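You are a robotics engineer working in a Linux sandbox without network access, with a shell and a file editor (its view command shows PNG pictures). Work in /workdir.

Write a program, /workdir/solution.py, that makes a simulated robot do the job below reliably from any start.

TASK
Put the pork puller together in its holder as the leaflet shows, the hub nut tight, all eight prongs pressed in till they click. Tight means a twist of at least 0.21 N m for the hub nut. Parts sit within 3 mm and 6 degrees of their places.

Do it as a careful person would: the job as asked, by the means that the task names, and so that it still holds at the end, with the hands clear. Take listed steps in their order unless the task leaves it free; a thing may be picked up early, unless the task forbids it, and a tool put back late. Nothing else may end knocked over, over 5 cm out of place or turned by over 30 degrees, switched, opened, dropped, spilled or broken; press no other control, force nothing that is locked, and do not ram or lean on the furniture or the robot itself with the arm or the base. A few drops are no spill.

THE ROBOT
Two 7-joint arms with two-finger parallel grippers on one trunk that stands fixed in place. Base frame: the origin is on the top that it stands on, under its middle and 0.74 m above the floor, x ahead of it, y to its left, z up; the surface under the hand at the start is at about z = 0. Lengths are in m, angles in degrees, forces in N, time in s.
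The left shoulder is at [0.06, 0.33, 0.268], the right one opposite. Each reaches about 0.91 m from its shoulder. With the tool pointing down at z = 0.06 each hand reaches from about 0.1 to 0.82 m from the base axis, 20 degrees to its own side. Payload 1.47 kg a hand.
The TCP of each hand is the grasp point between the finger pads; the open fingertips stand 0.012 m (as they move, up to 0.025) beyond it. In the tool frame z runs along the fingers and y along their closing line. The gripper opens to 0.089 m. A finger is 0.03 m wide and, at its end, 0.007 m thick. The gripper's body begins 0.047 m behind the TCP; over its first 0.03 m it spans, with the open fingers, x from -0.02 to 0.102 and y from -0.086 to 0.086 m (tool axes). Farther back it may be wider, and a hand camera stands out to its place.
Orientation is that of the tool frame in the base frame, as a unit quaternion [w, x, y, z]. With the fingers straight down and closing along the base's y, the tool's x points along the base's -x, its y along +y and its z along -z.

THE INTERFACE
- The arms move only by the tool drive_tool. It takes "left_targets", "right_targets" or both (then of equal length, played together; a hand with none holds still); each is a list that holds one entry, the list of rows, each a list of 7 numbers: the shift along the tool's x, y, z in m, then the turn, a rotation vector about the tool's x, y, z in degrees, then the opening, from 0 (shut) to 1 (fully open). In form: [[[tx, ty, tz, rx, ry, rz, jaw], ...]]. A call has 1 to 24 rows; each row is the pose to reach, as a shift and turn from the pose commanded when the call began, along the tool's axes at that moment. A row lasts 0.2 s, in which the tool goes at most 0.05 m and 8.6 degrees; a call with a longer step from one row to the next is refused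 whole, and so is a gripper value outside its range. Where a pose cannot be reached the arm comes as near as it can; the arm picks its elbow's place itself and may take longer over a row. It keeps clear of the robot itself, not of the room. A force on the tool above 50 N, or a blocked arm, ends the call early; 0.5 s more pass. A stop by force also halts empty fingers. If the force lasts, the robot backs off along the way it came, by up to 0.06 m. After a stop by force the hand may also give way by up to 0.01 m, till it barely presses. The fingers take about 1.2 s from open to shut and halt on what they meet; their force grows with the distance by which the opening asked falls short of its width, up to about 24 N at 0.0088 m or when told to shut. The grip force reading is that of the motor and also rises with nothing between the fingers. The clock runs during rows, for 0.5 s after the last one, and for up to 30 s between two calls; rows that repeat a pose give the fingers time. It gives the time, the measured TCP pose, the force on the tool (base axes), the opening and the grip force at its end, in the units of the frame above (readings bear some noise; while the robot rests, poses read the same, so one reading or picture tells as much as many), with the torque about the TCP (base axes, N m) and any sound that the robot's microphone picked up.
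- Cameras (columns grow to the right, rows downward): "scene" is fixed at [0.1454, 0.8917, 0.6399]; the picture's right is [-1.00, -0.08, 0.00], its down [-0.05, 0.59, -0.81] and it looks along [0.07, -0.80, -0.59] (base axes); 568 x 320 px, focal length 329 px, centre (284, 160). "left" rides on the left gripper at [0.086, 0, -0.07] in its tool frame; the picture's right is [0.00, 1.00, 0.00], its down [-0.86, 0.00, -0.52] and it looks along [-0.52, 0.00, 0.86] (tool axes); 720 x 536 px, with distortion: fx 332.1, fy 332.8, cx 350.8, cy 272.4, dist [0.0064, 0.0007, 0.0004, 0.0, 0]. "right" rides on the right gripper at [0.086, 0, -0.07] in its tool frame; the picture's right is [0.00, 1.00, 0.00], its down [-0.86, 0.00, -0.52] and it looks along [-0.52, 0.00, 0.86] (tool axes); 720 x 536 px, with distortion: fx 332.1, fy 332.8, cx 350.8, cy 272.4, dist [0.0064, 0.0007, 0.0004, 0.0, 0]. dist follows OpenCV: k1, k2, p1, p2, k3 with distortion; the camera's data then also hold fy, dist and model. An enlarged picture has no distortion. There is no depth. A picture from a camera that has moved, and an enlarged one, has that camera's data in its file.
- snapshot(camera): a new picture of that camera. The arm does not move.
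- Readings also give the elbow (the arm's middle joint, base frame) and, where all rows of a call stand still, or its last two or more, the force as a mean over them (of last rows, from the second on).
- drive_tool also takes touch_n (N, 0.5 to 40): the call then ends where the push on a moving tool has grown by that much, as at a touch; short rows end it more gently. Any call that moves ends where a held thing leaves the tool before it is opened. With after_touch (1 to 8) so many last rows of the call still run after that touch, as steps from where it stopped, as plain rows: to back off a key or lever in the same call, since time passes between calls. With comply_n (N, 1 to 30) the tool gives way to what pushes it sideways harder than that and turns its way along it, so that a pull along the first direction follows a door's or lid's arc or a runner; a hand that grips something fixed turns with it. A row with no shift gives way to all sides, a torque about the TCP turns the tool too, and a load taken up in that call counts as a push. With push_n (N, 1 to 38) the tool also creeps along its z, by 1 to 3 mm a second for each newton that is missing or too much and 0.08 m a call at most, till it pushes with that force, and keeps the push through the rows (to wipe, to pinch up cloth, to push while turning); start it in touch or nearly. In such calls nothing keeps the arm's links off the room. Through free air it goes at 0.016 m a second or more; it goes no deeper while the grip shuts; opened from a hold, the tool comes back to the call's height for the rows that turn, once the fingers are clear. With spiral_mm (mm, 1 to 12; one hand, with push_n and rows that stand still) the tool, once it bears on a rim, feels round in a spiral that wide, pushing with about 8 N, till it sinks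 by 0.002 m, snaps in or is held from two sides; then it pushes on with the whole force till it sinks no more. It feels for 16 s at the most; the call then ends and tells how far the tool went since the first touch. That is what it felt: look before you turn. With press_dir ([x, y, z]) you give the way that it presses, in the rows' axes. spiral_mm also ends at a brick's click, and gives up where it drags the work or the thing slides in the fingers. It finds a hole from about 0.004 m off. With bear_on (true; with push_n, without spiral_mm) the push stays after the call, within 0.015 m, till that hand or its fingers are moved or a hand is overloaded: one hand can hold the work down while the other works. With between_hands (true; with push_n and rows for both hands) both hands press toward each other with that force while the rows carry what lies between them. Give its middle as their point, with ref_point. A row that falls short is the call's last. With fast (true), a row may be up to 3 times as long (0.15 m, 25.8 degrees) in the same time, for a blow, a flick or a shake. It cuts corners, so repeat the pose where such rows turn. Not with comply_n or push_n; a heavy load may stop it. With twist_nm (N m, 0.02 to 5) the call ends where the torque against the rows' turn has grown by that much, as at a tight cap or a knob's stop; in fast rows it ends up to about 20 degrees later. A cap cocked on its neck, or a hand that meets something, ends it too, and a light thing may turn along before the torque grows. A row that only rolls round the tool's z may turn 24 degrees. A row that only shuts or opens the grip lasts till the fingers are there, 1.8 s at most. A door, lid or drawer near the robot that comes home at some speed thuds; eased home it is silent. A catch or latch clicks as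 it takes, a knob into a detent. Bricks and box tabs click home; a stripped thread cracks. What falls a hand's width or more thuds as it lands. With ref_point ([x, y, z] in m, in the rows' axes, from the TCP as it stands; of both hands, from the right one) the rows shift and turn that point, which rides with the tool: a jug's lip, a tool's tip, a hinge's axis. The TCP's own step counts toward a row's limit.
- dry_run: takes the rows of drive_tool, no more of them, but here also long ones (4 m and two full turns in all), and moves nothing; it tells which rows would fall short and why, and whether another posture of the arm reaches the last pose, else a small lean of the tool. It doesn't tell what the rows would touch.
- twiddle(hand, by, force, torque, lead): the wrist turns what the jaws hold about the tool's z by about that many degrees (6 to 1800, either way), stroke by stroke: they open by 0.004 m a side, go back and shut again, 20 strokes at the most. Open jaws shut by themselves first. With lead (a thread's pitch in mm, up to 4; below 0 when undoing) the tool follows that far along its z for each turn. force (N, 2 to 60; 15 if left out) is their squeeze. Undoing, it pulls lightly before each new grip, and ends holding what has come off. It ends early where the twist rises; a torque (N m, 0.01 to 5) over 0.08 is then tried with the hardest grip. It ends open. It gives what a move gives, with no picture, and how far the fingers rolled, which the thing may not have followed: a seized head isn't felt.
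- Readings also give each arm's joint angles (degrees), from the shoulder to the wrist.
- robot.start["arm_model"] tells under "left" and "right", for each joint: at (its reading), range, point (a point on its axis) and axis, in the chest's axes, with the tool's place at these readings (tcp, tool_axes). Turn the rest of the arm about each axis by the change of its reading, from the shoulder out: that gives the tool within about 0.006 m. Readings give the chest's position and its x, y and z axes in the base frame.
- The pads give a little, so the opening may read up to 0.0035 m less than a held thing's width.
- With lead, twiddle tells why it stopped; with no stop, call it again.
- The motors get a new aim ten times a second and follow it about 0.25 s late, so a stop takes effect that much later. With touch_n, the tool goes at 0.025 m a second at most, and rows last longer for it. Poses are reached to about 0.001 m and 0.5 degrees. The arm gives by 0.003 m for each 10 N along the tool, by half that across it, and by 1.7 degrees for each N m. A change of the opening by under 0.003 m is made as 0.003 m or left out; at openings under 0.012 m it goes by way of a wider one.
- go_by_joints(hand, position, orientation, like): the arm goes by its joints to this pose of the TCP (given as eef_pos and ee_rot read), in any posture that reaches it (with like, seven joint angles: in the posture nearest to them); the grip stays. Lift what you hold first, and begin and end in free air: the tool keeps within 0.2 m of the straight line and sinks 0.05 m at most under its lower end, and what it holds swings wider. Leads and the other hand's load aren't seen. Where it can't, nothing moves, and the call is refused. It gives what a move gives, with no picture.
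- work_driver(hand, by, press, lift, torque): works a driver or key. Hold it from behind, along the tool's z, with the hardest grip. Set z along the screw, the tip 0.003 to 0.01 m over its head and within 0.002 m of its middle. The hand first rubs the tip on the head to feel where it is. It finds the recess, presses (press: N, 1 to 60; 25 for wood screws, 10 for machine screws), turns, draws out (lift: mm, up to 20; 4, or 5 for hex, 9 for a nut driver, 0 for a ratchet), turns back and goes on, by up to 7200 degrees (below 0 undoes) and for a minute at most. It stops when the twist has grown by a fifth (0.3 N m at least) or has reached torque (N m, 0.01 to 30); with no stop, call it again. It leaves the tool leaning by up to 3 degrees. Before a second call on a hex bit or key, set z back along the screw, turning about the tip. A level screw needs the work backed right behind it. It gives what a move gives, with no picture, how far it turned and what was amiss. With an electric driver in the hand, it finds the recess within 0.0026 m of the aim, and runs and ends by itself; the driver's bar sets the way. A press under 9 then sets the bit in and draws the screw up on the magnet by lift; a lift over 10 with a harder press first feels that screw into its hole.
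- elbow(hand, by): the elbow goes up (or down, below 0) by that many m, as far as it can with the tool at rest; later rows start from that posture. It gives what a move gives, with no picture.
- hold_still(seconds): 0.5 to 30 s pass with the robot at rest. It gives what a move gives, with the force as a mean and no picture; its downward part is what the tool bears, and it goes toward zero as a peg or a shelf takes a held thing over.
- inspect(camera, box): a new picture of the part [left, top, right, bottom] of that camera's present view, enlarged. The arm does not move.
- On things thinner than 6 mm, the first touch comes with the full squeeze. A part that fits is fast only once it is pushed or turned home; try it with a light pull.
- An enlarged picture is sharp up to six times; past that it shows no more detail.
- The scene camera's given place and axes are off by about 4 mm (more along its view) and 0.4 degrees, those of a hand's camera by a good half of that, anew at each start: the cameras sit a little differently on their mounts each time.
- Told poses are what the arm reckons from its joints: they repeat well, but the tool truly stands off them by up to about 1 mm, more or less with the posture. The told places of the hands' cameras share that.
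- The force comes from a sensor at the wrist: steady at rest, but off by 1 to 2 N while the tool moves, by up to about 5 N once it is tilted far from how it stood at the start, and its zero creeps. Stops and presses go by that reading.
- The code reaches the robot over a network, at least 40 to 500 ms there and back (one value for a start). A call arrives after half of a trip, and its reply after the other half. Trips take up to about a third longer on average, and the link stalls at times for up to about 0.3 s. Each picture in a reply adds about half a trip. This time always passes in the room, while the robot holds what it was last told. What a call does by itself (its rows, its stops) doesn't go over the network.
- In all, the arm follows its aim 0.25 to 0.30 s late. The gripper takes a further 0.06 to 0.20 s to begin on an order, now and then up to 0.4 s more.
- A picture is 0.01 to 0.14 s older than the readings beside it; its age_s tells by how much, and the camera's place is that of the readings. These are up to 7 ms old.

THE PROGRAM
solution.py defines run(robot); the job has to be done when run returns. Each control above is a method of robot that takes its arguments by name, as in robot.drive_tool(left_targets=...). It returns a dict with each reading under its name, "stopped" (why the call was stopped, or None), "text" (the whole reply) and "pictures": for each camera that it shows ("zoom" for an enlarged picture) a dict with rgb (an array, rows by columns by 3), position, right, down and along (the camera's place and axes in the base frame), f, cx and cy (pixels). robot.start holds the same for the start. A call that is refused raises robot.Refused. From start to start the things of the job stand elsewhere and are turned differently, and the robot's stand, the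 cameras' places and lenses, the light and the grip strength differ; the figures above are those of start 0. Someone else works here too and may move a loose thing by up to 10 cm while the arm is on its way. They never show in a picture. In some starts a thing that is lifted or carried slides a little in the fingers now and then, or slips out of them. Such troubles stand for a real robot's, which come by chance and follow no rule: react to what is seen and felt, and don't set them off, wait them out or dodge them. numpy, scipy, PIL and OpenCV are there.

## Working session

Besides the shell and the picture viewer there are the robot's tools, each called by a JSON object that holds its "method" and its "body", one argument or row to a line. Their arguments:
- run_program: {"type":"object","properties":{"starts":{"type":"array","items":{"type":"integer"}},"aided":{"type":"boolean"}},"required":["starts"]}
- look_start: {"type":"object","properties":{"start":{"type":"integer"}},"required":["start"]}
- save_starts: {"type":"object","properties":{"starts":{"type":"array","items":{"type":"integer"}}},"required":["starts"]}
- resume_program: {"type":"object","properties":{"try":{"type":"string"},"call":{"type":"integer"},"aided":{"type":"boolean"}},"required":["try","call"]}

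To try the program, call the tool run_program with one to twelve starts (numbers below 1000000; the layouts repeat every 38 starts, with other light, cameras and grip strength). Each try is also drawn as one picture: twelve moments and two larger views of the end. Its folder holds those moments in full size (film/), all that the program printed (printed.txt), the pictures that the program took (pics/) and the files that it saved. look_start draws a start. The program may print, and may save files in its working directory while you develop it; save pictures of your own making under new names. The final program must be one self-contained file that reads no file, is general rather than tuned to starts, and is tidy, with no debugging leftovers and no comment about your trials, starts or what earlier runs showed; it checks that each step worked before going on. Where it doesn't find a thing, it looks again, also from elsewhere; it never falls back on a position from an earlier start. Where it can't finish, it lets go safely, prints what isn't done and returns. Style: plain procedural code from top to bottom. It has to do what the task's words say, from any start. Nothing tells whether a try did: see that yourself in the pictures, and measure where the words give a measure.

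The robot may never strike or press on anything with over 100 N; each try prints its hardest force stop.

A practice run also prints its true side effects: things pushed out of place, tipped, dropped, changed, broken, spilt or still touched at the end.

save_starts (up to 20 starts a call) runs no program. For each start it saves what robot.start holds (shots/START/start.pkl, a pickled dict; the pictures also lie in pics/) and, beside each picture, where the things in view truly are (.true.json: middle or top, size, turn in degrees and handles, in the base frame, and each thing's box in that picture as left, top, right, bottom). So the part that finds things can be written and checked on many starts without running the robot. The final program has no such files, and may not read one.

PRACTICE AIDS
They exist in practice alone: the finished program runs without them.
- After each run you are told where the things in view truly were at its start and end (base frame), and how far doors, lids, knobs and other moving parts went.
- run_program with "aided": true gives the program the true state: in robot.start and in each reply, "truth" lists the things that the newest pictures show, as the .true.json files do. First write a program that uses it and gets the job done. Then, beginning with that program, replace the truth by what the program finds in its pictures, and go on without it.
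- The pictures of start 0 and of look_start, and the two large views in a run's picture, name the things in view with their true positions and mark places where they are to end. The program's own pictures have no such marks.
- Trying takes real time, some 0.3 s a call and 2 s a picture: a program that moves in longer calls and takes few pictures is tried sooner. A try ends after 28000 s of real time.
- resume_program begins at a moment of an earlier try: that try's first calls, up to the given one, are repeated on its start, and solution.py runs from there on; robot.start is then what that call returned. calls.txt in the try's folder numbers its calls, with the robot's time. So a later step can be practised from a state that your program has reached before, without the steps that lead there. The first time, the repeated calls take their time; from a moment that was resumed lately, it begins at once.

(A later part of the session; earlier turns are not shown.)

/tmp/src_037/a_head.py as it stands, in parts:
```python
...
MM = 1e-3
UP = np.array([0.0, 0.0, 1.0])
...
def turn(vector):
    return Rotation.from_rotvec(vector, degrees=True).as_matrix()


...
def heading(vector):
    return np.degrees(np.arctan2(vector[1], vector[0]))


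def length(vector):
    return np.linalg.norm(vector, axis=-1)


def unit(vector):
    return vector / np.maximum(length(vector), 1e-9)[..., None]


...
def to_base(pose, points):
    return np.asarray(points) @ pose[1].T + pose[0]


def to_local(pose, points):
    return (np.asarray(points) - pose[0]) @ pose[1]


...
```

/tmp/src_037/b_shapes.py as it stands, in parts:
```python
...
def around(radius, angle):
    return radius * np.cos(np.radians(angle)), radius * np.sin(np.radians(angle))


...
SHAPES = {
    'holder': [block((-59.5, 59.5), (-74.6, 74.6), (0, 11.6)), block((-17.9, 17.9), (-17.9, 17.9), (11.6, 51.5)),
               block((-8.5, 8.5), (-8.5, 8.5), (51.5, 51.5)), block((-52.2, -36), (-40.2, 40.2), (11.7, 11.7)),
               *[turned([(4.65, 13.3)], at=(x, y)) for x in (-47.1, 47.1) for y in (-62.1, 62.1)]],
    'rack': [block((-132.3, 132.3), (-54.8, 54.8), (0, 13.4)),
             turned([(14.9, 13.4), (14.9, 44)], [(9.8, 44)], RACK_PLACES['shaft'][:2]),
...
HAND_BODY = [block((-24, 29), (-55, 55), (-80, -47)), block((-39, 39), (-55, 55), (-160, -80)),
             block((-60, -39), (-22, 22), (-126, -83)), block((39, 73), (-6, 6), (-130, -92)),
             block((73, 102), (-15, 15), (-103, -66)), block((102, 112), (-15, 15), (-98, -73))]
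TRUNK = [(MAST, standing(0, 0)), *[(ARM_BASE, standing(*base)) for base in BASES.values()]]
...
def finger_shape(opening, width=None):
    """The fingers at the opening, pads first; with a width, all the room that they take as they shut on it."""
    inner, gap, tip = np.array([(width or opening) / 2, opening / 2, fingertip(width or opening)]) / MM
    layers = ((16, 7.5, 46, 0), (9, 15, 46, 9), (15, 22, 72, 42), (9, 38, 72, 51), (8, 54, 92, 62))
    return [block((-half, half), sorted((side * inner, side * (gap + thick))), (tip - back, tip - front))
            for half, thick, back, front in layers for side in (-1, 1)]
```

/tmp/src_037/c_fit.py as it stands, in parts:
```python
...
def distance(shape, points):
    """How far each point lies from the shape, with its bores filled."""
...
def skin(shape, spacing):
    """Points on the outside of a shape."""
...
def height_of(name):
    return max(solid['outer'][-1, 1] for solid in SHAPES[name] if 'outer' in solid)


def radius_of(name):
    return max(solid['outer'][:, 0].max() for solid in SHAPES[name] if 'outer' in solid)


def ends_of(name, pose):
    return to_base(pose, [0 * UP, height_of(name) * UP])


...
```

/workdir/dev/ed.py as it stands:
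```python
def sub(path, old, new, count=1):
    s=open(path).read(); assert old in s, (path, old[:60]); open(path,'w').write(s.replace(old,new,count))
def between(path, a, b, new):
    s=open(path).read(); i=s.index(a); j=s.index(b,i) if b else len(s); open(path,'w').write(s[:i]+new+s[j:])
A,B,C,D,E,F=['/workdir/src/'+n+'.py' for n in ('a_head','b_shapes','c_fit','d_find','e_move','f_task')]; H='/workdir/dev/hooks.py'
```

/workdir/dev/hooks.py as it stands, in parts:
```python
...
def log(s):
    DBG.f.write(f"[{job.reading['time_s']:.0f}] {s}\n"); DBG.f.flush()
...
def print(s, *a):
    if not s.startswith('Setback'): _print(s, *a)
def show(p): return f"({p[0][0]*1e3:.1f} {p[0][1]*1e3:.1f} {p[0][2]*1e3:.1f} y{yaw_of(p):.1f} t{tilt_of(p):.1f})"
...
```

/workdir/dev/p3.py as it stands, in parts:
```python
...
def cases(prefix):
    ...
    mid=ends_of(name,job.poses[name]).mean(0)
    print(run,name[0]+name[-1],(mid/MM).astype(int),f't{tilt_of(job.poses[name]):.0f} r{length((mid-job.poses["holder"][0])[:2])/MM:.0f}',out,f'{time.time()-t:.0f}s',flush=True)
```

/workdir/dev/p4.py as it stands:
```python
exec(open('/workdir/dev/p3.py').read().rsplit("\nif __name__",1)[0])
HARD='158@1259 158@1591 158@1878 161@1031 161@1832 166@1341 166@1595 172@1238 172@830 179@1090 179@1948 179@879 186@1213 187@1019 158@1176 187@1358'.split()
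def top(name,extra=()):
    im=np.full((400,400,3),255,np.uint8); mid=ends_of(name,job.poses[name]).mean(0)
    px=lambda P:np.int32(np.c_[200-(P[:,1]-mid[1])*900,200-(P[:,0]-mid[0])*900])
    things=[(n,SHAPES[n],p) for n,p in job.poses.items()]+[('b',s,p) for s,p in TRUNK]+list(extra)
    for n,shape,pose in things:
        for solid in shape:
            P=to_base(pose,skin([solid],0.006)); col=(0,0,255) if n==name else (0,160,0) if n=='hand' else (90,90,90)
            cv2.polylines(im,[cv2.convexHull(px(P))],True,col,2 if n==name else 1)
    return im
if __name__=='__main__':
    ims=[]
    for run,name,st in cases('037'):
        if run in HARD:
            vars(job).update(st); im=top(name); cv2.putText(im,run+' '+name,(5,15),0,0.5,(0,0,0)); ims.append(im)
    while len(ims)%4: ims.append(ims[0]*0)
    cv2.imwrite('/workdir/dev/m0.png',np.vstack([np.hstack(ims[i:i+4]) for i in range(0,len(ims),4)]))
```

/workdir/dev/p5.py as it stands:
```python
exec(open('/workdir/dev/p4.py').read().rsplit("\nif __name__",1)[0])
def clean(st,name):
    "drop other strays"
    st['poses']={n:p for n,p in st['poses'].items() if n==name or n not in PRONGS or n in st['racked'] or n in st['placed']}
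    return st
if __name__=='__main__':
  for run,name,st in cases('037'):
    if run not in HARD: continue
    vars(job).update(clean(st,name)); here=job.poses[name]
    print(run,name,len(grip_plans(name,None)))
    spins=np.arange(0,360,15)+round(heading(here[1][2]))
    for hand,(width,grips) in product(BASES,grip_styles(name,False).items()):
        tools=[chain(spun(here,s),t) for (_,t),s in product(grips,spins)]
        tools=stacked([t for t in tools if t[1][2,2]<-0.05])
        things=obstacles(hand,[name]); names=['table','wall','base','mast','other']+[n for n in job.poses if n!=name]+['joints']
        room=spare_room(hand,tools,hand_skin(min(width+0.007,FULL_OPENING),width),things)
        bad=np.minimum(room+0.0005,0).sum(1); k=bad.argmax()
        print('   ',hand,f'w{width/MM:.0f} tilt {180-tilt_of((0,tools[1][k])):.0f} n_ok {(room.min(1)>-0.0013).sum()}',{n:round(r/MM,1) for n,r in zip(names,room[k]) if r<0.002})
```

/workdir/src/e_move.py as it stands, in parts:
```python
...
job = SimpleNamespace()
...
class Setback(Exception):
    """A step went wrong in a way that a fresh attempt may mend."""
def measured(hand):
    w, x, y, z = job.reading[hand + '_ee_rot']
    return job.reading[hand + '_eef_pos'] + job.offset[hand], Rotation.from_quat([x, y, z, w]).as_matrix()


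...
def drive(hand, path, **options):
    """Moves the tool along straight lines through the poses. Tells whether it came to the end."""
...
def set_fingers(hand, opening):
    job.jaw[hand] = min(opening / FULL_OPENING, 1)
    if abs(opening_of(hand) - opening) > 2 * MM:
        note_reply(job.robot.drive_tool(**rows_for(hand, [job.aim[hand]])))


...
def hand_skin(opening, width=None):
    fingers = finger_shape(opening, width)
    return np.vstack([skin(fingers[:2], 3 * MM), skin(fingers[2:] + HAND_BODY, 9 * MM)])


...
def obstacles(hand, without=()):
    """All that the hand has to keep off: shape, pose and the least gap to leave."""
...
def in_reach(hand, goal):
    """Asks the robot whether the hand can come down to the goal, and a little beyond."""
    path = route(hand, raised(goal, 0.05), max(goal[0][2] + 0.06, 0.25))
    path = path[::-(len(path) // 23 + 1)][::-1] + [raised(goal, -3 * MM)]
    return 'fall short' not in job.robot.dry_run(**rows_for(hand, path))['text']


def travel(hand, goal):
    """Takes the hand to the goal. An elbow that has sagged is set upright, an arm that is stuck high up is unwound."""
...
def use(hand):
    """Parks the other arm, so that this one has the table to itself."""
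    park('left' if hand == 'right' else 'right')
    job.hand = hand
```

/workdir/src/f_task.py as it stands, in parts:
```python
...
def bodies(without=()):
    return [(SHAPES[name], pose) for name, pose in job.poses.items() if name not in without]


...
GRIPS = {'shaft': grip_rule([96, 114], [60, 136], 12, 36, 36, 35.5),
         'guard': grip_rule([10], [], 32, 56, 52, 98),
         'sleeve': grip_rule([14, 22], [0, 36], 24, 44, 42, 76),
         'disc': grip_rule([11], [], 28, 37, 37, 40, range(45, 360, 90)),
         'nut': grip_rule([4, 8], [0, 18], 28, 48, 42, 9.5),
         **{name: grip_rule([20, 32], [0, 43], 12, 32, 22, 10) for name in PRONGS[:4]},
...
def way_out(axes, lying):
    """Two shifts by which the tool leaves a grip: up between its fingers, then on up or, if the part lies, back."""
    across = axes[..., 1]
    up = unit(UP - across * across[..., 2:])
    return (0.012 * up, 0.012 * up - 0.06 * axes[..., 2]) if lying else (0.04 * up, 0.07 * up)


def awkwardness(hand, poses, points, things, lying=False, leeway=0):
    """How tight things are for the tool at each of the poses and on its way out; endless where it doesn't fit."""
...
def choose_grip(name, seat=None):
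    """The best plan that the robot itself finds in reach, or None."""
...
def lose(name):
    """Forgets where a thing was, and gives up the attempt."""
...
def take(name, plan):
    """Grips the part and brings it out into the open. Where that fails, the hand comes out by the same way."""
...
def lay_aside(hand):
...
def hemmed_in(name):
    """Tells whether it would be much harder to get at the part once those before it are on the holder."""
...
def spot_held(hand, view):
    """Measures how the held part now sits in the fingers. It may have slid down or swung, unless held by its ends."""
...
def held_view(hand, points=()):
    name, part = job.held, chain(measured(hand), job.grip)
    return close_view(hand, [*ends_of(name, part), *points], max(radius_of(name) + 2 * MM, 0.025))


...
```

```bash
cd /workdir; cat > /tmp/e.py <<'EOF'
exec(open('dev/ed.py').read())
between(F,'def free_spots(','    costs, best = 15','''def openness(spots, without=()):
    """How far each spot is from the things that hinder a hand."""
    gaps = [distance(shape, to_local(pose, spots)) for shape, pose in bodies(without)]
    gaps += [length((spots - place)[..., :2]) - 0.12 for place in (*BASES.values(), job.poses['holder'][0])]
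    return np.min(gaps, axis=0)


def free_spots(name, hand):
    """Places on the table in easy reach, with room all round and near where the held part was; and their costs."""
    spots = np.array([(x, y, 0.02) for x in np.arange(0.18, 0.47, 0.04) for y in np.arange(-0.6, 0.61, 0.04)])
    spots = spots[length(spots - BASES[hand]) < 0.56]
    gaps = openness(spots) - max(radius_of(name), height_of(name) / 2)
''')
between(F,'def move_aside(','def hemmed_in(','''def shoves(name):
    """Level shifts of the part, and their costs: they should take it into the open without running it into something."""
    shifts = np.array([(*around(way, angle), 0) for way in (0.035, 0.08) for angle in range(0, 360, 15)])
    line = np.linspace(*ends_of(name, job.poses[name]), 9) + shifts[:, None, None] * np.linspace(0.1, 1, 10)[:, None, None]
    gaps = np.min([distance(shape, to_local(pose, line)) for shape, pose in bodies([name]) + TRUNK], axis=0)
    blocked = np.maximum.accumulate(gaps.min(2) < 2 * MM, axis=1).mean(1)
    return shifts, 40 * blocked - 400 * np.minimum(openness(line[:, -1] * [1, 1, 0] + 0.05 * UP, [name]), 0.06).mean(1)


def nudge_plans(name, hand):
    """Plans to shove the part with the shut fingertips: the cost, and the tool's poses at the start and at the end."""
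    pose, points, (shifts, shift_costs) = job.poses[name], hand_skin(0), shoves(name)
    floor, ticks = to_base(pose, skin(SHAPES[name], 3 * MM))[:, 2].min(), np.arange(-0.11, 0.111, 7 * MM)
    spots = np.array([(x, y, 0) for x in ticks for y in ticks]) + ends_of(name, pose).mean(0) * [1, 1, 0] + floor * UP
    spots = spots[abs(distance(SHAPES[name], to_local(pose, spots + 6 * MM * UP)) - 0.013) < 0.009]
    rays = spots[:, None, None] + unit(shifts)[:, None] * np.arange(0, 0.03, 2 * MM)[:, None] + 6 * MM * UP
    meets = (distance(SHAPES[name], to_local(pose, rays)) == 0).sum(2) > 3
    axes = np.array([turn(UP * way) @ turn([0, tilt, 0]) @ turn(UP * roll) * [1, -1, -1]
                     for way, tilt, roll in product(range(0, 360, 20), (3, 17, 31, 44), range(0, 360, 90))])
    tips = skin(finger_shape(0)[:2], 3 * MM) @ axes.transpose(0, 2, 1)
    lowest = np.array([tip[tip[:, 2] < tip[:, 2].min() + 0.1 * MM].mean(0) for tip in tips])
    starts = (spots[:, None] + 2.5 * MM * UP - lowest).reshape(-1, 3), np.tile(axes, (len(spots), 1, 1))
    costs = awkwardness(hand, starts, points, obstacles(hand), True).reshape(len(spots), -1, 1) + shift_costs
    costs[~meets[:, None] | (axes[:, :, 2] @ unit(shifts).T > 0.32)] = np.inf
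    order = np.argsort(costs, axis=None)[:min(np.isfinite(costs).sum(), 6000)]
    (start, shift), costs = np.divmod(order, len(shifts)), costs.ravel()[order]
    starts, shifts = (starts[0][start], starts[1][start]), shifts[shift] * 1.15
    for share in (1, 0.7, 0.35):
        costs += awkwardness(hand, (starts[0] + share * shifts, starts[1]), points, obstacles(hand, [name]), True) / 3
    return [(costs[k], hand, (starts[0][k], starts[1][k]), (starts[0][k] + shifts[k], starts[1][k]))
            for k in np.argsort(costs)[:10] if costs[k] < np.inf]


def nudge(name):
    """Shoves a part that the fingers cannot get round. It then has to be looked for again."""
    for cost, hand, start, end in sorted((plan for hand in BASES for plan in nudge_plans(name, hand)), key=lambda plan: plan[0]):
        use(hand)
        if in_reach(hand, start) and in_reach(hand, end):
            break
    else:
        raise Setback(f'no way to reach the {name}')
    log(f'nudge {name} cost {cost:.1f} {hand} from {show(start)} by {(end[0] - start[0]) / MM}')  #D
    near, far = way_out(start[1], True)
    set_fingers(hand, 0)
    travel(hand, (start[0] + far, start[1]))
    if drive(hand, [(start[0] + near, start[1]), start], touch_n=4) or length(measured(hand)[0] - start[0]) < 3 * MM:
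        drive(hand, [end], touch_n=4)
    place = job.aim[hand][0]
    drive(hand, [(place + shift + unit(start[0] - end[0]) * 3 * MM, start[1]) for shift in (0, near, far)], touch_n=8)
    job.poses[name] = job.poses[name][0] + (place - start[0]) * [1, 1, 0], job.poses[name][1]
    lose(name)


def move_aside(name):
    if not job.held:
        plan = choose_grip(name)
        if plan is None or plan.cost > 80:
            nudge(name)
        take(name, plan)
    spot_held(job.hand, held_view(job.hand))
    lay_aside(job.hand)


''')
EOF
python3 /tmp/e.py; cat > dev/p6.py <<'EOF'
exec(open('/workdir/dev/p5.py').read().rsplit("\nif __name__",1)[0])
ims=[]
for run,name,st in cases('037'):
    if run not in HARD: continue
    vars(job).update(clean(st,name)); t=time.time()
    P=sorted((p for hand in BASES for p in nudge_plans(name,hand)),key=lambda p:p[0])
    extra=[]
    if P:
        c,hand,a,b=P[0]; print(run,name,len(P),f'{c:.1f}',hand,show(a),(b[0]-a[0])/MM,f'{time.time()-t:.0f}s')
        extra=[('hand',finger_shape(0)[:2]+HAND_BODY[:1]+HAND_BODY[-1:],a),('hand',finger_shape(0)[:2],b)]
    else: print(run,name,'none')
    im=top(name,extra); cv2.putText(im,run+' '+name,(5,15),0,0.5,(0,0,0)); ims.append(im)
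while len(ims)%4: ims.append(ims[0]*0)
cv2.imwrite('/workdir/dev/m0.png',np.vstack([np.hstack(ims[i:i+4]) for i in range(0,len(ims),4)]))
EOF
python3 dev/p6.py
```

```text
158@1176 short prong 3 10 42.4 right (311.6 -407.5 41.4 y-50.0 t163.0) [28.46 28.46  0.  ] 24s
158@1259 short prong 4 20 63.2 right (270.7 -164.1 31.3 y-80.0 t149.0) [ 38.88 -10.42   0.  ] 39s
158@1591 long prong 2 20 39.5 left (368.0 -13.3 30.8 y20.0 t136.0) [  0.   -40.25   0.  ] 28s
158@1878 long prong 4 20 13.4 right (240.2 -154.9 30.9 y-80.0 t136.0) [ -0. -92.   0.] 42s
161@1031 short prong 2 none
161@1832 long prong 4 11 42.3 right (177.0 -174.0 24.9 y30.0 t136.0) [38.88 10.42  0.  ] 20s
166@1341 long prong 1 3 78.5 left (317.4 147.0 30.8 y-80.0 t136.0) [34.86 20.13  0.  ] 17s
166@1595 long prong 3 20 37.8 left (353.7 157.4 31.3 y-100.0 t149.0) [-88.87 -23.81   0.  ] 36s
172@830 short prong 4 none
172@1238 long prong 4 20 31.2 left (409.1 -70.7 27.4 y-80.0 t177.0) [  0. -92.   0.] 30s
179@879 short prong 2 none
179@1090 short prong 4 6 47.7 right (212.4 -150.6 44.2 y100.0 t136.0) [28.46 28.46  0.  ] 29s
179@1948 long prong 4 none
186@1213 long prong 1 10 24.0 right (324.3 -302.1 30.1 y-80.0 t149.0) [79.67 46.    0.  ] 27s
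187@1019 short prong 3 15 57.1 left (326.8 -42.6 31.3 y-80.0 t149.0) [-88.87 -23.81   0.  ] 18s
187@1358 long prong 2 20 24.9 left (364.0 82.5 26.9 y-70.0 t149.0) [ 65.05 -65.05   0.  ] 39s
```

View /workdir/dev/m0.png

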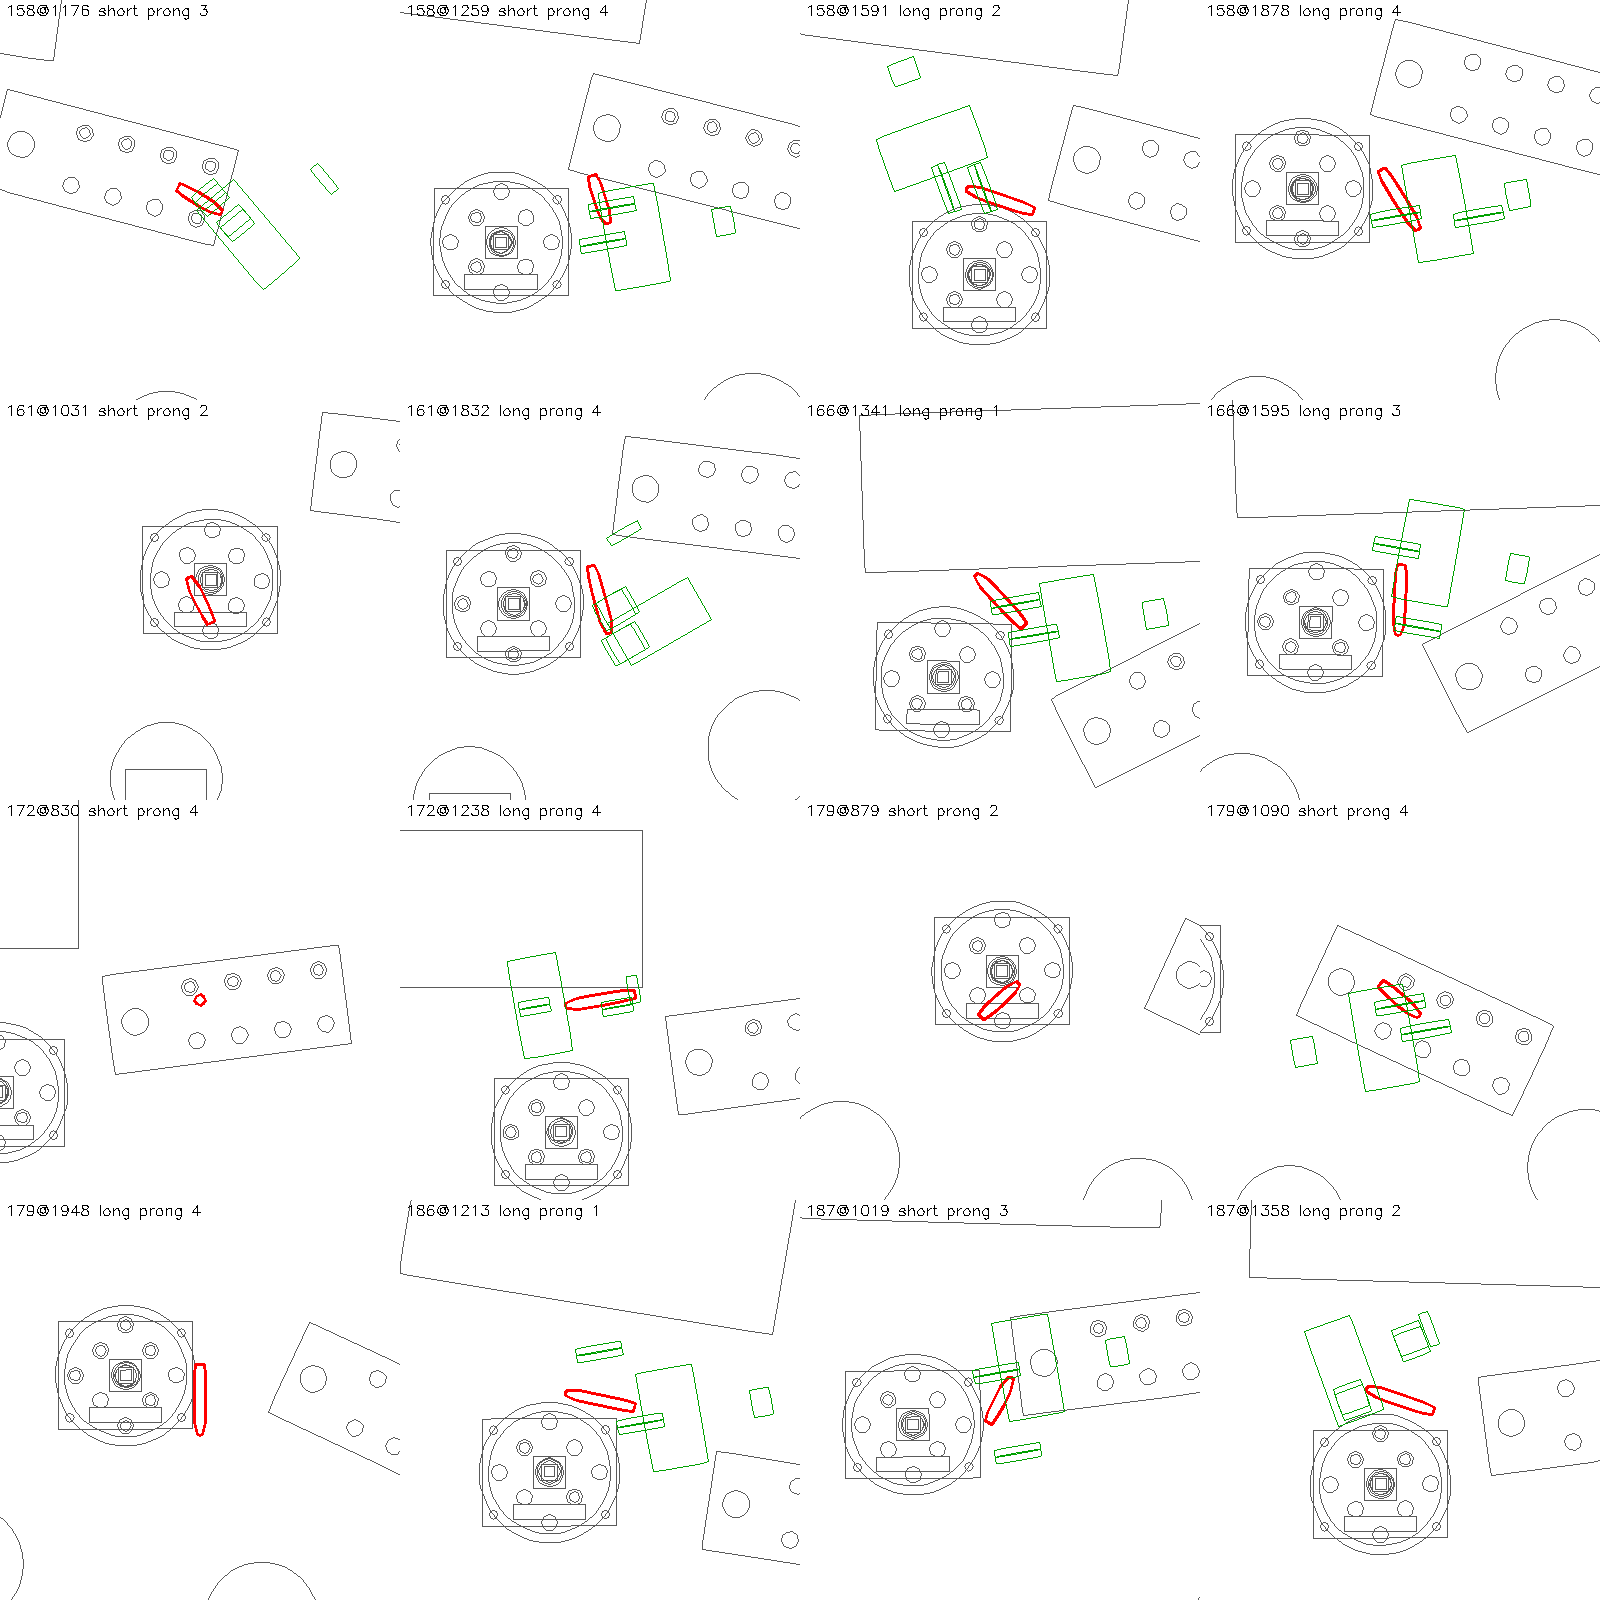

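```bash
cd /workdir; cat > /tmp/e.py <<'EOF'
exec(open('dev/ed.py').read())
between(F,'def shoves(','def nudge(','''def shove_cost(name, shift):
    """A shove should take the part into the open, without running it into something."""
    lines = np.linspace(*ends_of(name, job.poses[name]), 9) + shift * np.linspace(0.1, 1, 10)[:, None, None]
    gaps = np.min([distance(shape, to_local(pose, lines)) for shape, pose in bodies([name]) + TRUNK], axis=0)
    blocked = np.maximum.accumulate(gaps.min(1) < 2 * MM).mean()
    return 40 * blocked - 500 * np.minimum(openness(lines[-1] * [1, 1, 0] + 0.05 * UP, [name]), 0.06).mean()


def nudge_plans(name, hand, way):
    """Plans to shove the part this way with the shut fingertips: the cost, and the tool's poses at the start and the end.

    The face that meets the part has to be steep, or it would jam it against the ground.
    """
    ends, points, radius = ends_of(name, job.poses[name]), hand_skin(0), GRIPS[name].width / 2
    axes = np.array([turn(UP * azimuth) @ turn([0, tilt, 0]) @ turn(UP * roll) * [1, -1, -1]
                     for azimuth, tilt, roll in product(range(0, 360, 15), (10, 22, 31, 38, 45), range(0, 360, 90))])
    axes = axes[abs(axes[:, :, 2] @ way + 0.14) < 0.42]
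    tips = skin(finger_shape(0)[:2], 1.5 * MM) @ axes.transpose(0, 2, 1)
    lowest = np.array([[*tip[tip[:, 2] < tip[:, 2].min() + 6 * MM, :2].mean(0), tip[:, 2].min()] for tip in tips])
    marks = np.linspace(*ends, 7)[1:-1] if abs(unit(ends[1] - ends[0]) @ way) < 0.5 else [ends[np.argmin(ends @ way)]]
    spots = np.array([mark - way * (radius + back * MM) + UP * (rise * MM - radius)
                      for mark, back, rise in product(marks, (4, 9, 20), (1.8, 6.5))])
    starts = (spots[:, None] - lowest).reshape(-1, 3), np.tile(axes, (len(spots), 1, 1))
    costs = awkwardness(hand, starts, points, obstacles(hand), True, 1 * MM) / 3 + np.repeat([0, 6] * (len(spots) // 2), len(axes))
    best, plans = np.argsort(costs)[:min(np.isfinite(costs).sum(), 300)], []
    starts, costs = (starts[0][best], starts[1][best]), costs[best]
    for travel_length in (0.03, 0.05, 0.07, 0.095):
        shift = way * travel_length
        costs = costs + awkwardness(hand, (starts[0] + shift, starts[1]), points, obstacles(hand, [name]), True, 1 * MM) / 20
        plans += [(costs[k] + shove_cost(name, shift - 0.01 * way), hand, (starts[0][k], starts[1][k]), shift)
                  for k in np.argsort(costs)[:3] if costs[k] < np.inf]
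    return plans


def all_nudges(name):
    """The part is slid along its axis or rolled across it."""
    along = heading(job.poses[name][1][:, 2])
    ways = [np.array([*around(1, along + angle), 0]) for angle in range(0, 360, 90)]
    return sorted((plan for hand, way in product(BASES, ways) for plan in nudge_plans(name, hand, way)), key=lambda plan: plan[0])


''')
sub(F,'''    for cost, hand, start, end in sorted((plan for hand in BASES for plan in nudge_plans(name, hand)), key=lambda plan: plan[0]):
        use(hand)
''','''    for cost, hand, start, shift in all_nudges(name):
        use(hand)
        end = start[0] + shift, start[1]
''')
sub('dev/p6.py','''    P=sorted((p for hand in BASES for p in nudge_plans(name,hand)),key=lambda p:p[0])''','''    P=all_nudges(name)''')
sub('dev/p6.py','''c,hand,a,b=P[0];''','''c,hand,a,b=P[0]; b=(a[0]+b,a[1]);''')
EOF
python3 /tmp/e.py; python3 dev/p6.py
```

```text
158@1176 short prong 3 14 -6.6 right (312.0 -421.0 41.5 y15.0 t158.0) [15.3 25.8  0. ] 20s
158@1259 short prong 4 39 34.2 right (295.9 -153.2 30.6 y-75.0 t149.0) [ 15.51 -47.53   0.  ] 33s
158@1591 long prong 2 58 9.9 left (385.5 -11.5 25.3 y-90.0 t142.0) [-30.33 -90.03   0.  ] 23s
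158@1878 long prong 4 52 -9.6 right (227.2 -158.0 26.3 y30.0 t149.0) [ 36.53 -59.71   0.  ] 19s
161@1031 short prong 2 24 68.6 left (188.2 -57.4 170.8 y-90.0 t149.0) [-41.72  85.35   0.  ] 14s
161@1832 long prong 4 30 10.6 left (288.8 -129.5 35.3 y-60.0 t149.0) [-91.76 -24.6    0.  ] 15s
166@1341 long prong 1 19 31.4 left (311.3 131.9 26.2 y-165.0 t149.0) [21.95 20.45  0.  ] 15s
166@1595 long prong 3 52 10.8 left (230.6 156.0 35.3 y-90.0 t149.0) [94.88 -4.74  0.  ] 26s
172@830 short prong 4 none
172@1238 long prong 4 23 -5.0 left (405.7 -78.3 30.1 y-90.0 t158.0) [  5.08 -29.57   0.  ] 19s
179@879 short prong 2 12 54.3 left (200.7 190.2 172.0 y-105.0 t142.0) [ 33.56 -37.06   0.  ] 25s
179@1090 short prong 4 16 3.2 right (208.2 -158.8 47.6 y120.0 t135.0) [19.5 22.8  0. ] 27s
179@1948 long prong 4 24 11.0 left (307.4 57.6 30.0 y-0.0 t142.0) [-95.  -0.   0.] 19s
186@1213 long prong 1 39 -2.7 right (373.2 -195.1 25.7 y75.0 t149.0) [-19.91 -92.89   0.  ] 17s
187@1019 short prong 3 3 51.1 left (303.8 -33.9 35.3 y-90.0 t149.0) [-13.54 -26.77   0.  ] 17s
187@1358 long prong 2 74 -2.0 right (343.7 4.4 34.7 y120.0 t135.0) [ 90.03 -30.33   0.  ] 31s
```

View /workdir/dev/m0.png

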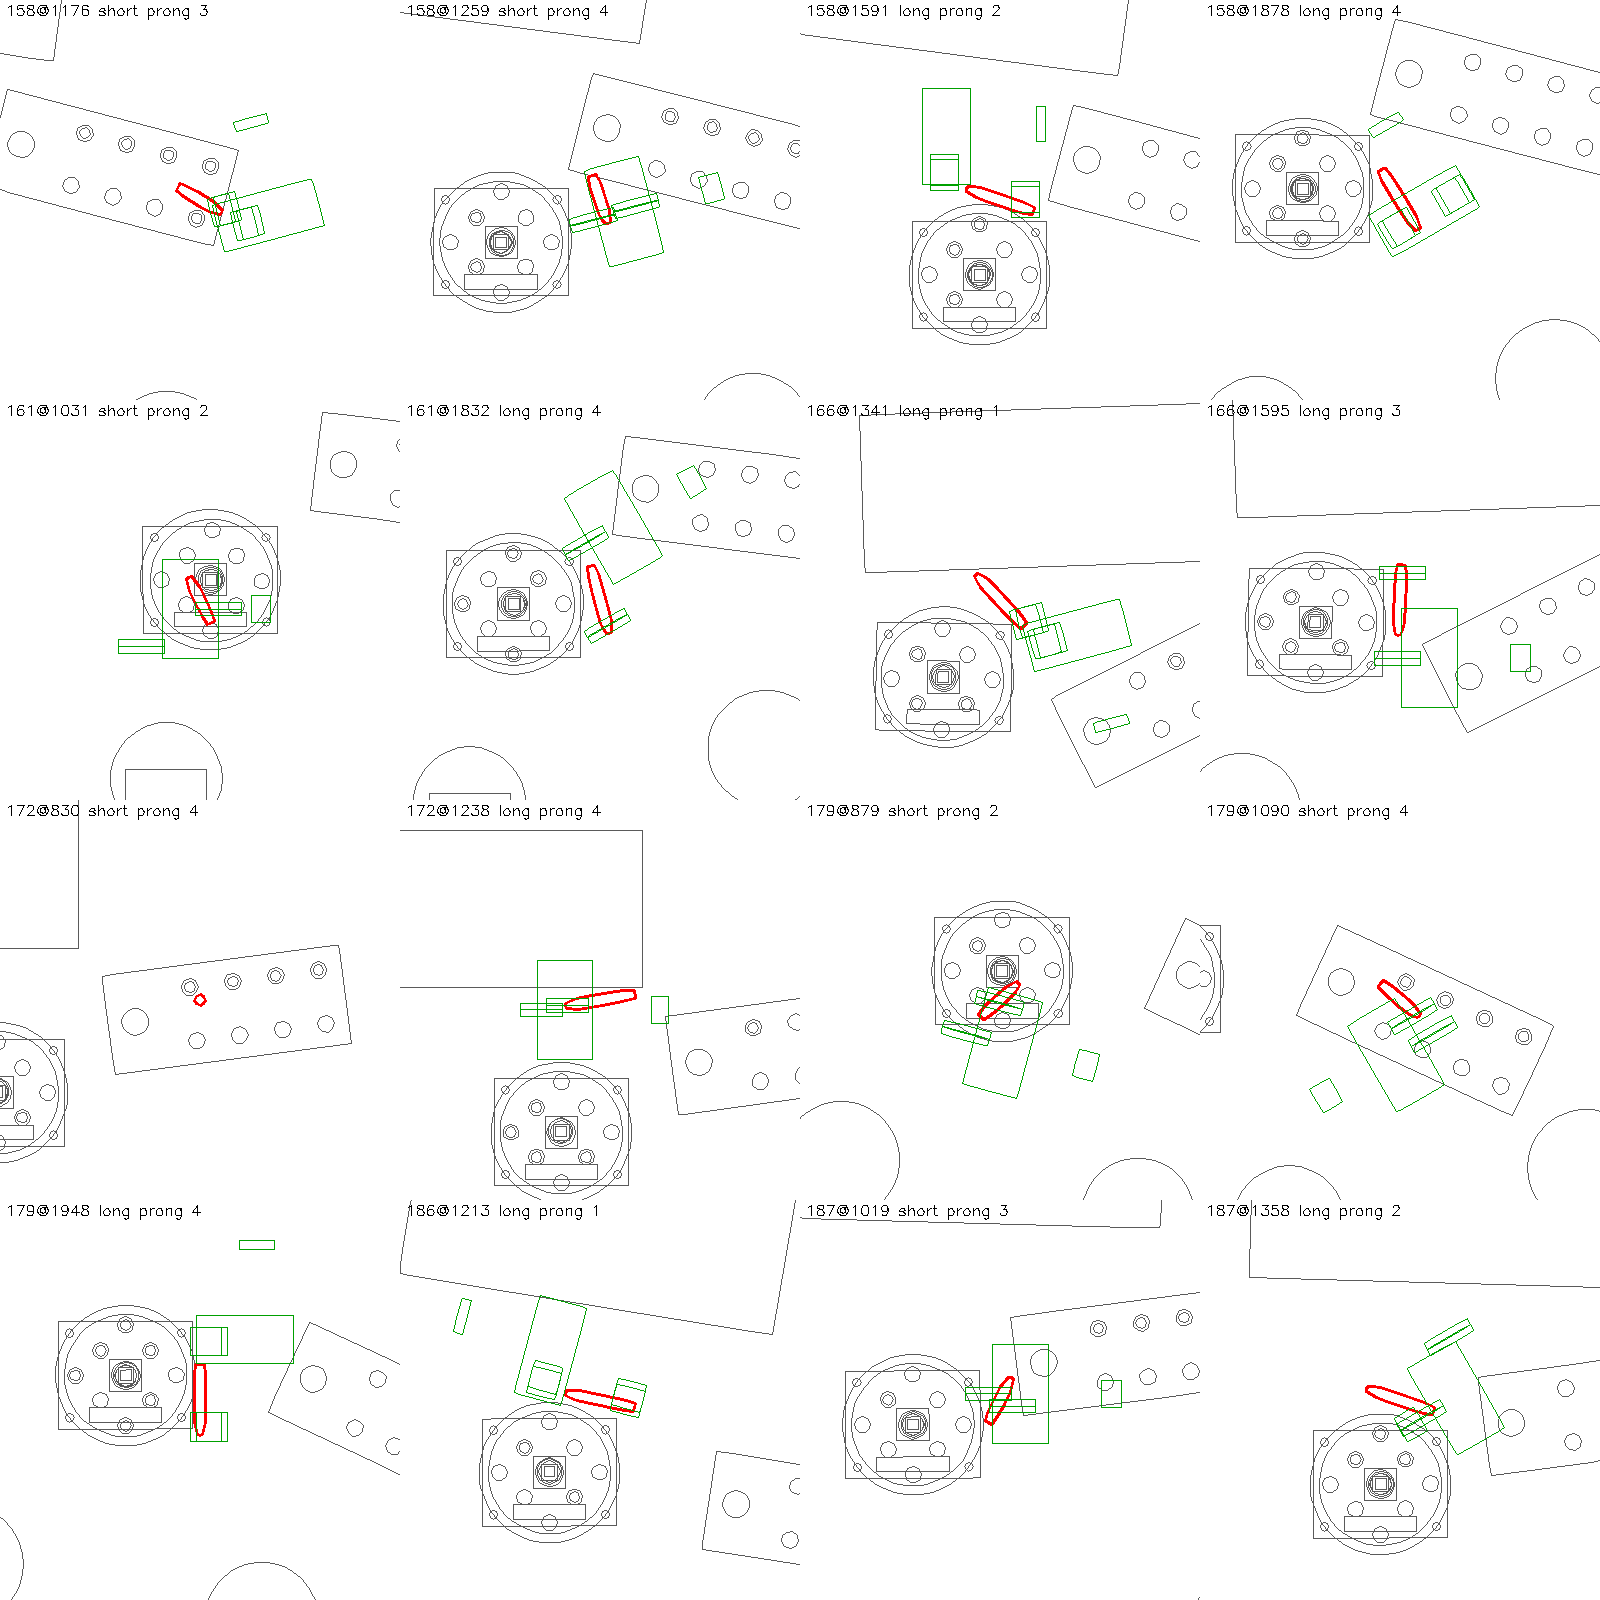

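```bash
cd /workdir; cat > /tmp/e.py <<'EOF'
exec(open('dev/ed.py').read())
sub(F,"for place in (*BASES.values(), job.poses['holder'][0])]\n    return np.min(gaps","for place in (*BASES.values(), 0, job.poses['holder'][0])]\n    return np.min(gaps")
EOF
python3 /tmp/e.py; python3 dev/drops.py 037 | grep -v ' ok' | cut -c1-260
```

```text
153 s1 8/16 OK  249, 36, 28, 0, -34 | s01 s02 F1mm t0.0/0 seat22l20
153 s2 3/24 OK  163, -84, 42, 0, -84 | s03 s04 F2mm t0.3/0 seat49l20
153 s3 5/9 BAD  495, -265, 6, 90, 140 | s05 s06 s07 s08 s09 s10 s11 s12 !is nowhere to 
153 s4 15/16 BAD  495, -265, 6, 90, 140, 331, 124, 143, 89, -141 | s13 s14 s15 F1mm t89.4/89 aside15l106 !slipped out of s16 s17 F1mm t90.0/90 aside34l135 aside31l135 !no way to put  aside28l120 !s
153 l1 6/9 BAD 405, -37, 6, 90, 110 | s20 s21 F113mm t90.4/0 !no way to reac
153 l2 1/17 OK  405, -37, 6, 90, 110,  192, -107, 54, 0, -74 | s22 s23 F1mm t0.3/0 seat11lnan
153 l3 8/15 BAD 405, -37, 6, 90, 110, 185, 55, 6, 90, -149 | s24 s25 F1mm t90.0/90 aside61l135 seat54r45 !right hand did seat45l-72 !left hand did  seat52l60 !left hand did  seat63l-72 !left 
153 l4 9/10 OK  405, -37, 6, 90, 110, 119, 387, 6, 90, -175, 271 | s26 s27 F0mm t90.0/90 aside24r-88 seat44r-72
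155 s1 12/21 BAD 368, 630, 6, 90, -78 | s01 s02 s03 s04 s05 s06 s07 !is nowhere to 
155 s2 4/13 OK  368, 630, 6, 90, -78, 177, -2, 6, 90, -21 | s08 s09 F2mm t90.0/90 aside24l92 aside24r92 !no way to put  seat50l-72 !fingers did no seat65l-72 !slipped out of s10 s11 F2mm t0.
155 s3 1/11 OK  368, 630, 6, 90, -78,  302, -134, 43, 0, -112 | s12 s13 F2mm t0.0/0 seat23r0
155 s4 9/10 OK  368, 630, 6, 90, -78, 302, 107, 165, 0, -134 | s14 s15 s16 F1mm t0.1/0 seat18lnan
155 l1 12/21 OK  367, 65, 39, 0, -34 | s17 s18 F1mm t0.0/0 seat11l10
155 l2 3/17 BAD 379, -71, 20, 90, 19 | s19 s20 F5mm t88.8/90 aside38l-74 !lies other way aside36r-92 aside23r-88 !no way to put  aside23r-88 aside23r-88 !no way to put  
155 l3 12/21 OK  311, 34, 39, 0, -127 | s21 s22 F1mm t0.0/0 seat17l10
155 l4 12/17 BAD  0, -163, 6, 90, -141 | s23 s24 s25 F184mm t85.5/0 !no way to reac
158 s1 17/18 OK   355, -177, 42, 0, -90 | s03 s04 F2mm t0.2/0 seat16rnan
158 s2 18/19 OK  263, -13, 149, 111, 138 | s05 s06 F1mm t112.1/111 aside34r-106 aside23l92 !no way to put  seat52r60 !fingers did no aside23l-88 !slipped out of s07 s08 F0mm
158 s3 4/10 BAD  298, -224, 6, 90, -106 | s09 s10 F2mm t89.6/90 aside24r88 !slipped out of s11 s12 F1mm t90.0/90 seat47r-72 !slipped out of s13 s14 F1mm t88.8/90 !no way to
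158 s4 16/21 BAD  318, -159, 6, 90, 108 | s15 s16 F1mm t90.0/90 !no way to reac
158 l1 5/23 OK   410, -228, 30, 72, -169 | s17 s18 F1mm t69.5/72 seat26r60 !slipped out of s19 s20 F1mm t90.1/90 aside29r92 seat49r60
158 l2 12/15 BAD 354, -72, 6, 90, -18 | s21 s22 F1mm t90.0/90 !no way to reac
158 l3 17/26 OK   292, -208, 6, 90, 1 | s23 s24 F1mm t90.0/90 seat59r-72 !cannot be put  seat49r-72
158 l4 13/16 OK   258, -157, 6, 90, -59 | s25 s26 s27 s28 F2mm t90.0/90 aside56l88 seat52r-84
161 s1 0/15 BAD  342, -249, 23, 104, -66 | s01 s02 F2mm t103.9/104 aside31r-106 seat51r-72 !fingers did no seat59r60 !does not go in seat57r-72 !cannot be put  aside28r-88 a
161 s2 6/24 BAD  314, -224, 23, 104, 34 | s03 s04 F1mm t104.2/104 aside24r-74 seat60r-72 !slipped out of s05 s06 F2mm t90.9/90 !no way to reac
161 s3 3/14 BAD  139, -349, 6, 90, -150 | s07 s08 s09 s10 F1mm t90.0/90 !no way to reac
161 s4 3/11 OK   341, -265, 20, 90, -27 | s11 s12 F2mm t89.1/90 aside67r-90E seat54r-72 !slipped out of s13 s14 F1mm t0.7/0
161 l1 15/16 OK   | !does not go in
161 l2 3/21 OK   364, -313, 54, 0, -130 | s15 s16 F1mm t0.2/0 seat3r0
161 l3 2/33 OK   358, -360, 54, 0, -134 | s17 s18 F1mm t0.1/0 seat4r-0
161 l4 14/19 BAD  225, -146, 6, 90, -75 | s19 s20 F1mm t90.0/90 !no way to reac
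166 s1 4/16 OK  246, 57, 20, 90, -34 | s01 s02 F2mm t89.0/90 aside36l88 seat53l60 !needs another  seat51l-72
166 s2 14/19 OK  231, 236, 143, 90, -31 | s03 s04 F2mm t90.1/90 aside28l-74 seat53l-72 !fingers did no seat68l-72
166 s3 1/12 OK  255, -77, 43, 0, -39 | s05 s06 F3mm t0.1/0 seat21l-0
166 s4 3/13 BAD  263, -107, 20, 90, -56 | s07 s08 F2mm t90.6/90 aside30r88 seat47r-72 !fingers did no seat62r-72 !slipped out of s09 s10 s11 F2mm t90.5/90 aside28l106 seat5
166 l1 4/9 BAD 356, 187, 6, 90, -47 | s12 s13 F2mm t90.0/90 !no way to reac
166 l2 7/21 OK  357, 145, 6, 90, -47 | s14 s15 F2mm t90.0/90 aside45l92 seat50l60
166 l3 17/25 BAD 295, 156, 6, 90, -93 | s16 s17 F2mm t90.0/90 !no way to reac
166 l4 0/10 OK  334, -73, 53, 0, -63 | s18 s19 F2mm t0.1/0 seat6l-0
172 s1 0/17 OK   199, -262, 6, 90, -38 | s01 s02 F3mm t90.0/90 aside38r-90E seat53r-72
172 s2 5/18 OK   343, -316, 42, 0, -82 | s03 s04 F2mm t0.9/0 seat18r0
172 s3 14/15 OK   242, -127, 167, 0, -36 | s05 s06 F2mm t0.9/0
172 s4 9/25 BAD  373, -326, 42, 0, -103 | s07 s08 F1mm t0.3/0 !no way to reac
172 l2 4/21 OK   397, -346, 53, 0, -50 | s09 s10 F1mm t0.5/0 seat22r0
172 l3 18/20 BAD  37, 252, 6, 90, 92 | s11 s12 s13 s14 F81mm t3.6/1 !is not where i s15 s16 s17 s18 s19 s20 s21 !is nowhere to 
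172 l4 8/13 BAD  37, 252, 6, 90, 92,  417, -144, 6, 90, 9 | s22 s23 F1mm t90.0/90 !no way to reac
179 s1 4/16 OK  228, -69, 42, 0, -124 | s01 s02 F2mm t0.4/0 seat22l-0
179 s2 9/17 BAD 180, -24, 6, 90, 61 | s03 s04 F1mm t90.0/90 aside24l92 seat50l-72 !slipped out of s05 s06 F1mm t112.9/109 aside28l106 seat50l-72 !slipped out of s07 s08
179 s3 11/13 OK  299, -13, 6, 90, -57 | s09 s10 F1mm t90.0/90 seat62l45
179 s4 10/26 OK   246, -124, 20, 90, -41 | s11 s12 F1mm t91.5/90 aside72r-90E seat48l60 !fingers did no seat63l45 !is not where i s13 s14 F1mm t90.0/90 seat47r-72 !fingers d
179 l1 11/15 OK  384, 87, 6, 90, 108 | s15 s16 F1mm t90.0/90 seat55l-72
179 l2 16/19 OK  439, 272, 6, 90, 85 | s17 s18 s19 s20 s21 s22 s23 s24 s25 s26 F1mm t90.0/90 aside31l88 seat44l-72
179 l3 10/27 OK  203, -81, 20, 90, 101 | s27 s28 F2mm t90.5/90 seat64r60
179 l4 10/12 BAD 242, 67, 6, 90, -90 | s29 s30 F1mm t90.0/90 !no way to reac
182 s1 13/20 OK   379, -127, 6, 90, 55 | s01 s02 F1mm t90.0/90 seat56l-72 !fingers did no seat59r-84
182 s2 8/13 OK   241, -136, 14, 68, -22 | s03 s04 s05 F3mm t67.8/68 aside45r106 seat54r-72 !slipped out of s06 s07 F1mm t0.2/0
182 s3 10/12 OK   129, -152, 6, 90, 154 | s08 s09 F1mm t90.0/90 aside44r-74 !slipped out of s10 s11 F2mm t90.0/90 seat49r-72 !fingers did no seat64r-72
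182 s4 15/21 BAD  270, -220, 6, 90, -100 | s12 s13 F1mm t90.2/90 aside25r106 seat53r60 !fingers did no seat68r60 !is not where i s14 s15 F1mm t90.0/90 seat60r-72 !slipped ou
182 l1 18/22 OK  380, -62, 6, 90, 123 | s18 s19 F1mm t90.0/90 seat56r-72
182 l2 15/24 BAD  425, -109, 6, 90, -150 | s20 s21 F39mm t90.0/90 seat50l-72 !does not go in seat60l-72 !slipped out of s22 s23 F324mm t90.0/1 seat46r60 !slipped out of s24 
182 l3 15/24 BAD  425, -109, 6, 90, -150,  139, -313, 6, 90, 48 | s26 s27 F1mm t90.0/90 seat63l-72 !left hand did 
186 s1 7/16 OK   352, -324, 6, 90, -60 | s01 s02 F2mm t90.0/90 seat71r-72
186 s2 18/29 BAD  295, -314, 6, 90, -171 | s03 s04 F0mm t90.0/90 seat55r60 !fingers did no seat70r60 !fingers did no seat85r60 !is not where i s05 s06 F1mm t90.0/90 seat93r6
186 s3 11/20 OK   288, -378, 28, 0, -67 | s07 s08 F0mm t0.0/0 seat30r10
186 s4 18/21 BAD  280, -242, 18, 90, 145 | s09 s10 s11 s12 s13 s14 s15 !is nowhere to 
186 l1 5/10 BAD  351, -256, 6, 90, -12 | s16 s17 F2mm t89.7/90 !no way to reac
186 l2 14/22 OK   327, -354, 6, 90, 4 | s18 s19 F1mm t88.5/90 seat54r60
186 l3 10/26 OK   303, -451, 15, 74, -149 | s20 s21 F1mm t72.9/74 seat30r45
186 l4 8/20 OK   317, -396, 6, 90, 4 | s22 s23 F2mm t90.0/90 aside40r92 seat49r60
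187 s1 2/16 OK   317, -164, 43, 0, -71 | s03 s04 F1mm t0.7/0 seat20r-0
187 s2 13/22 BAD 310, -33, 28, 0, -5 | s05 s06 F1mm t0.0/0 seat49r40 !fingers did no seat59r-35 !fingers did no seat66r40 !fingers did no seat76r-35 !fingers did no
187 s3 17/23 BAD 298, -46, 6, 90, 63 | s07 s08 s09 s10 s11 s12 F1mm t90.0/90 !no way to reac
187 s4 6/10 OK  323, -73, 42, 0, -82 | s13 s14 F2mm t0.2/0 seat42l40
187 l1 5/16 OK   375, -109, 53, 0, -118 | s15 s16 F2mm t0.2/0 seat16r-0
187 l2 11/18 BAD 363, 28, 6, 90, -18 | s17 s18 F1mm t90.0/90 aside66r-90E aside23r-88 !no way to put  aside23r-88 aside23r-88 !no way to put  aside23r-88 aside23r-88 !no
187 l3 14/29 OK  476, -59, 6, 90, 24 | s19 s20 F2mm t90.0/90 aside38l-92 seat50l-72 !fingers did no seat65l-72 !slipped out of s21 s22 F1mm t0.4/0
187 l4 7/17 OK   376, -156, 54, 0, -49 | s23 s24 F1mm t1.0/0 seat6r-0
```

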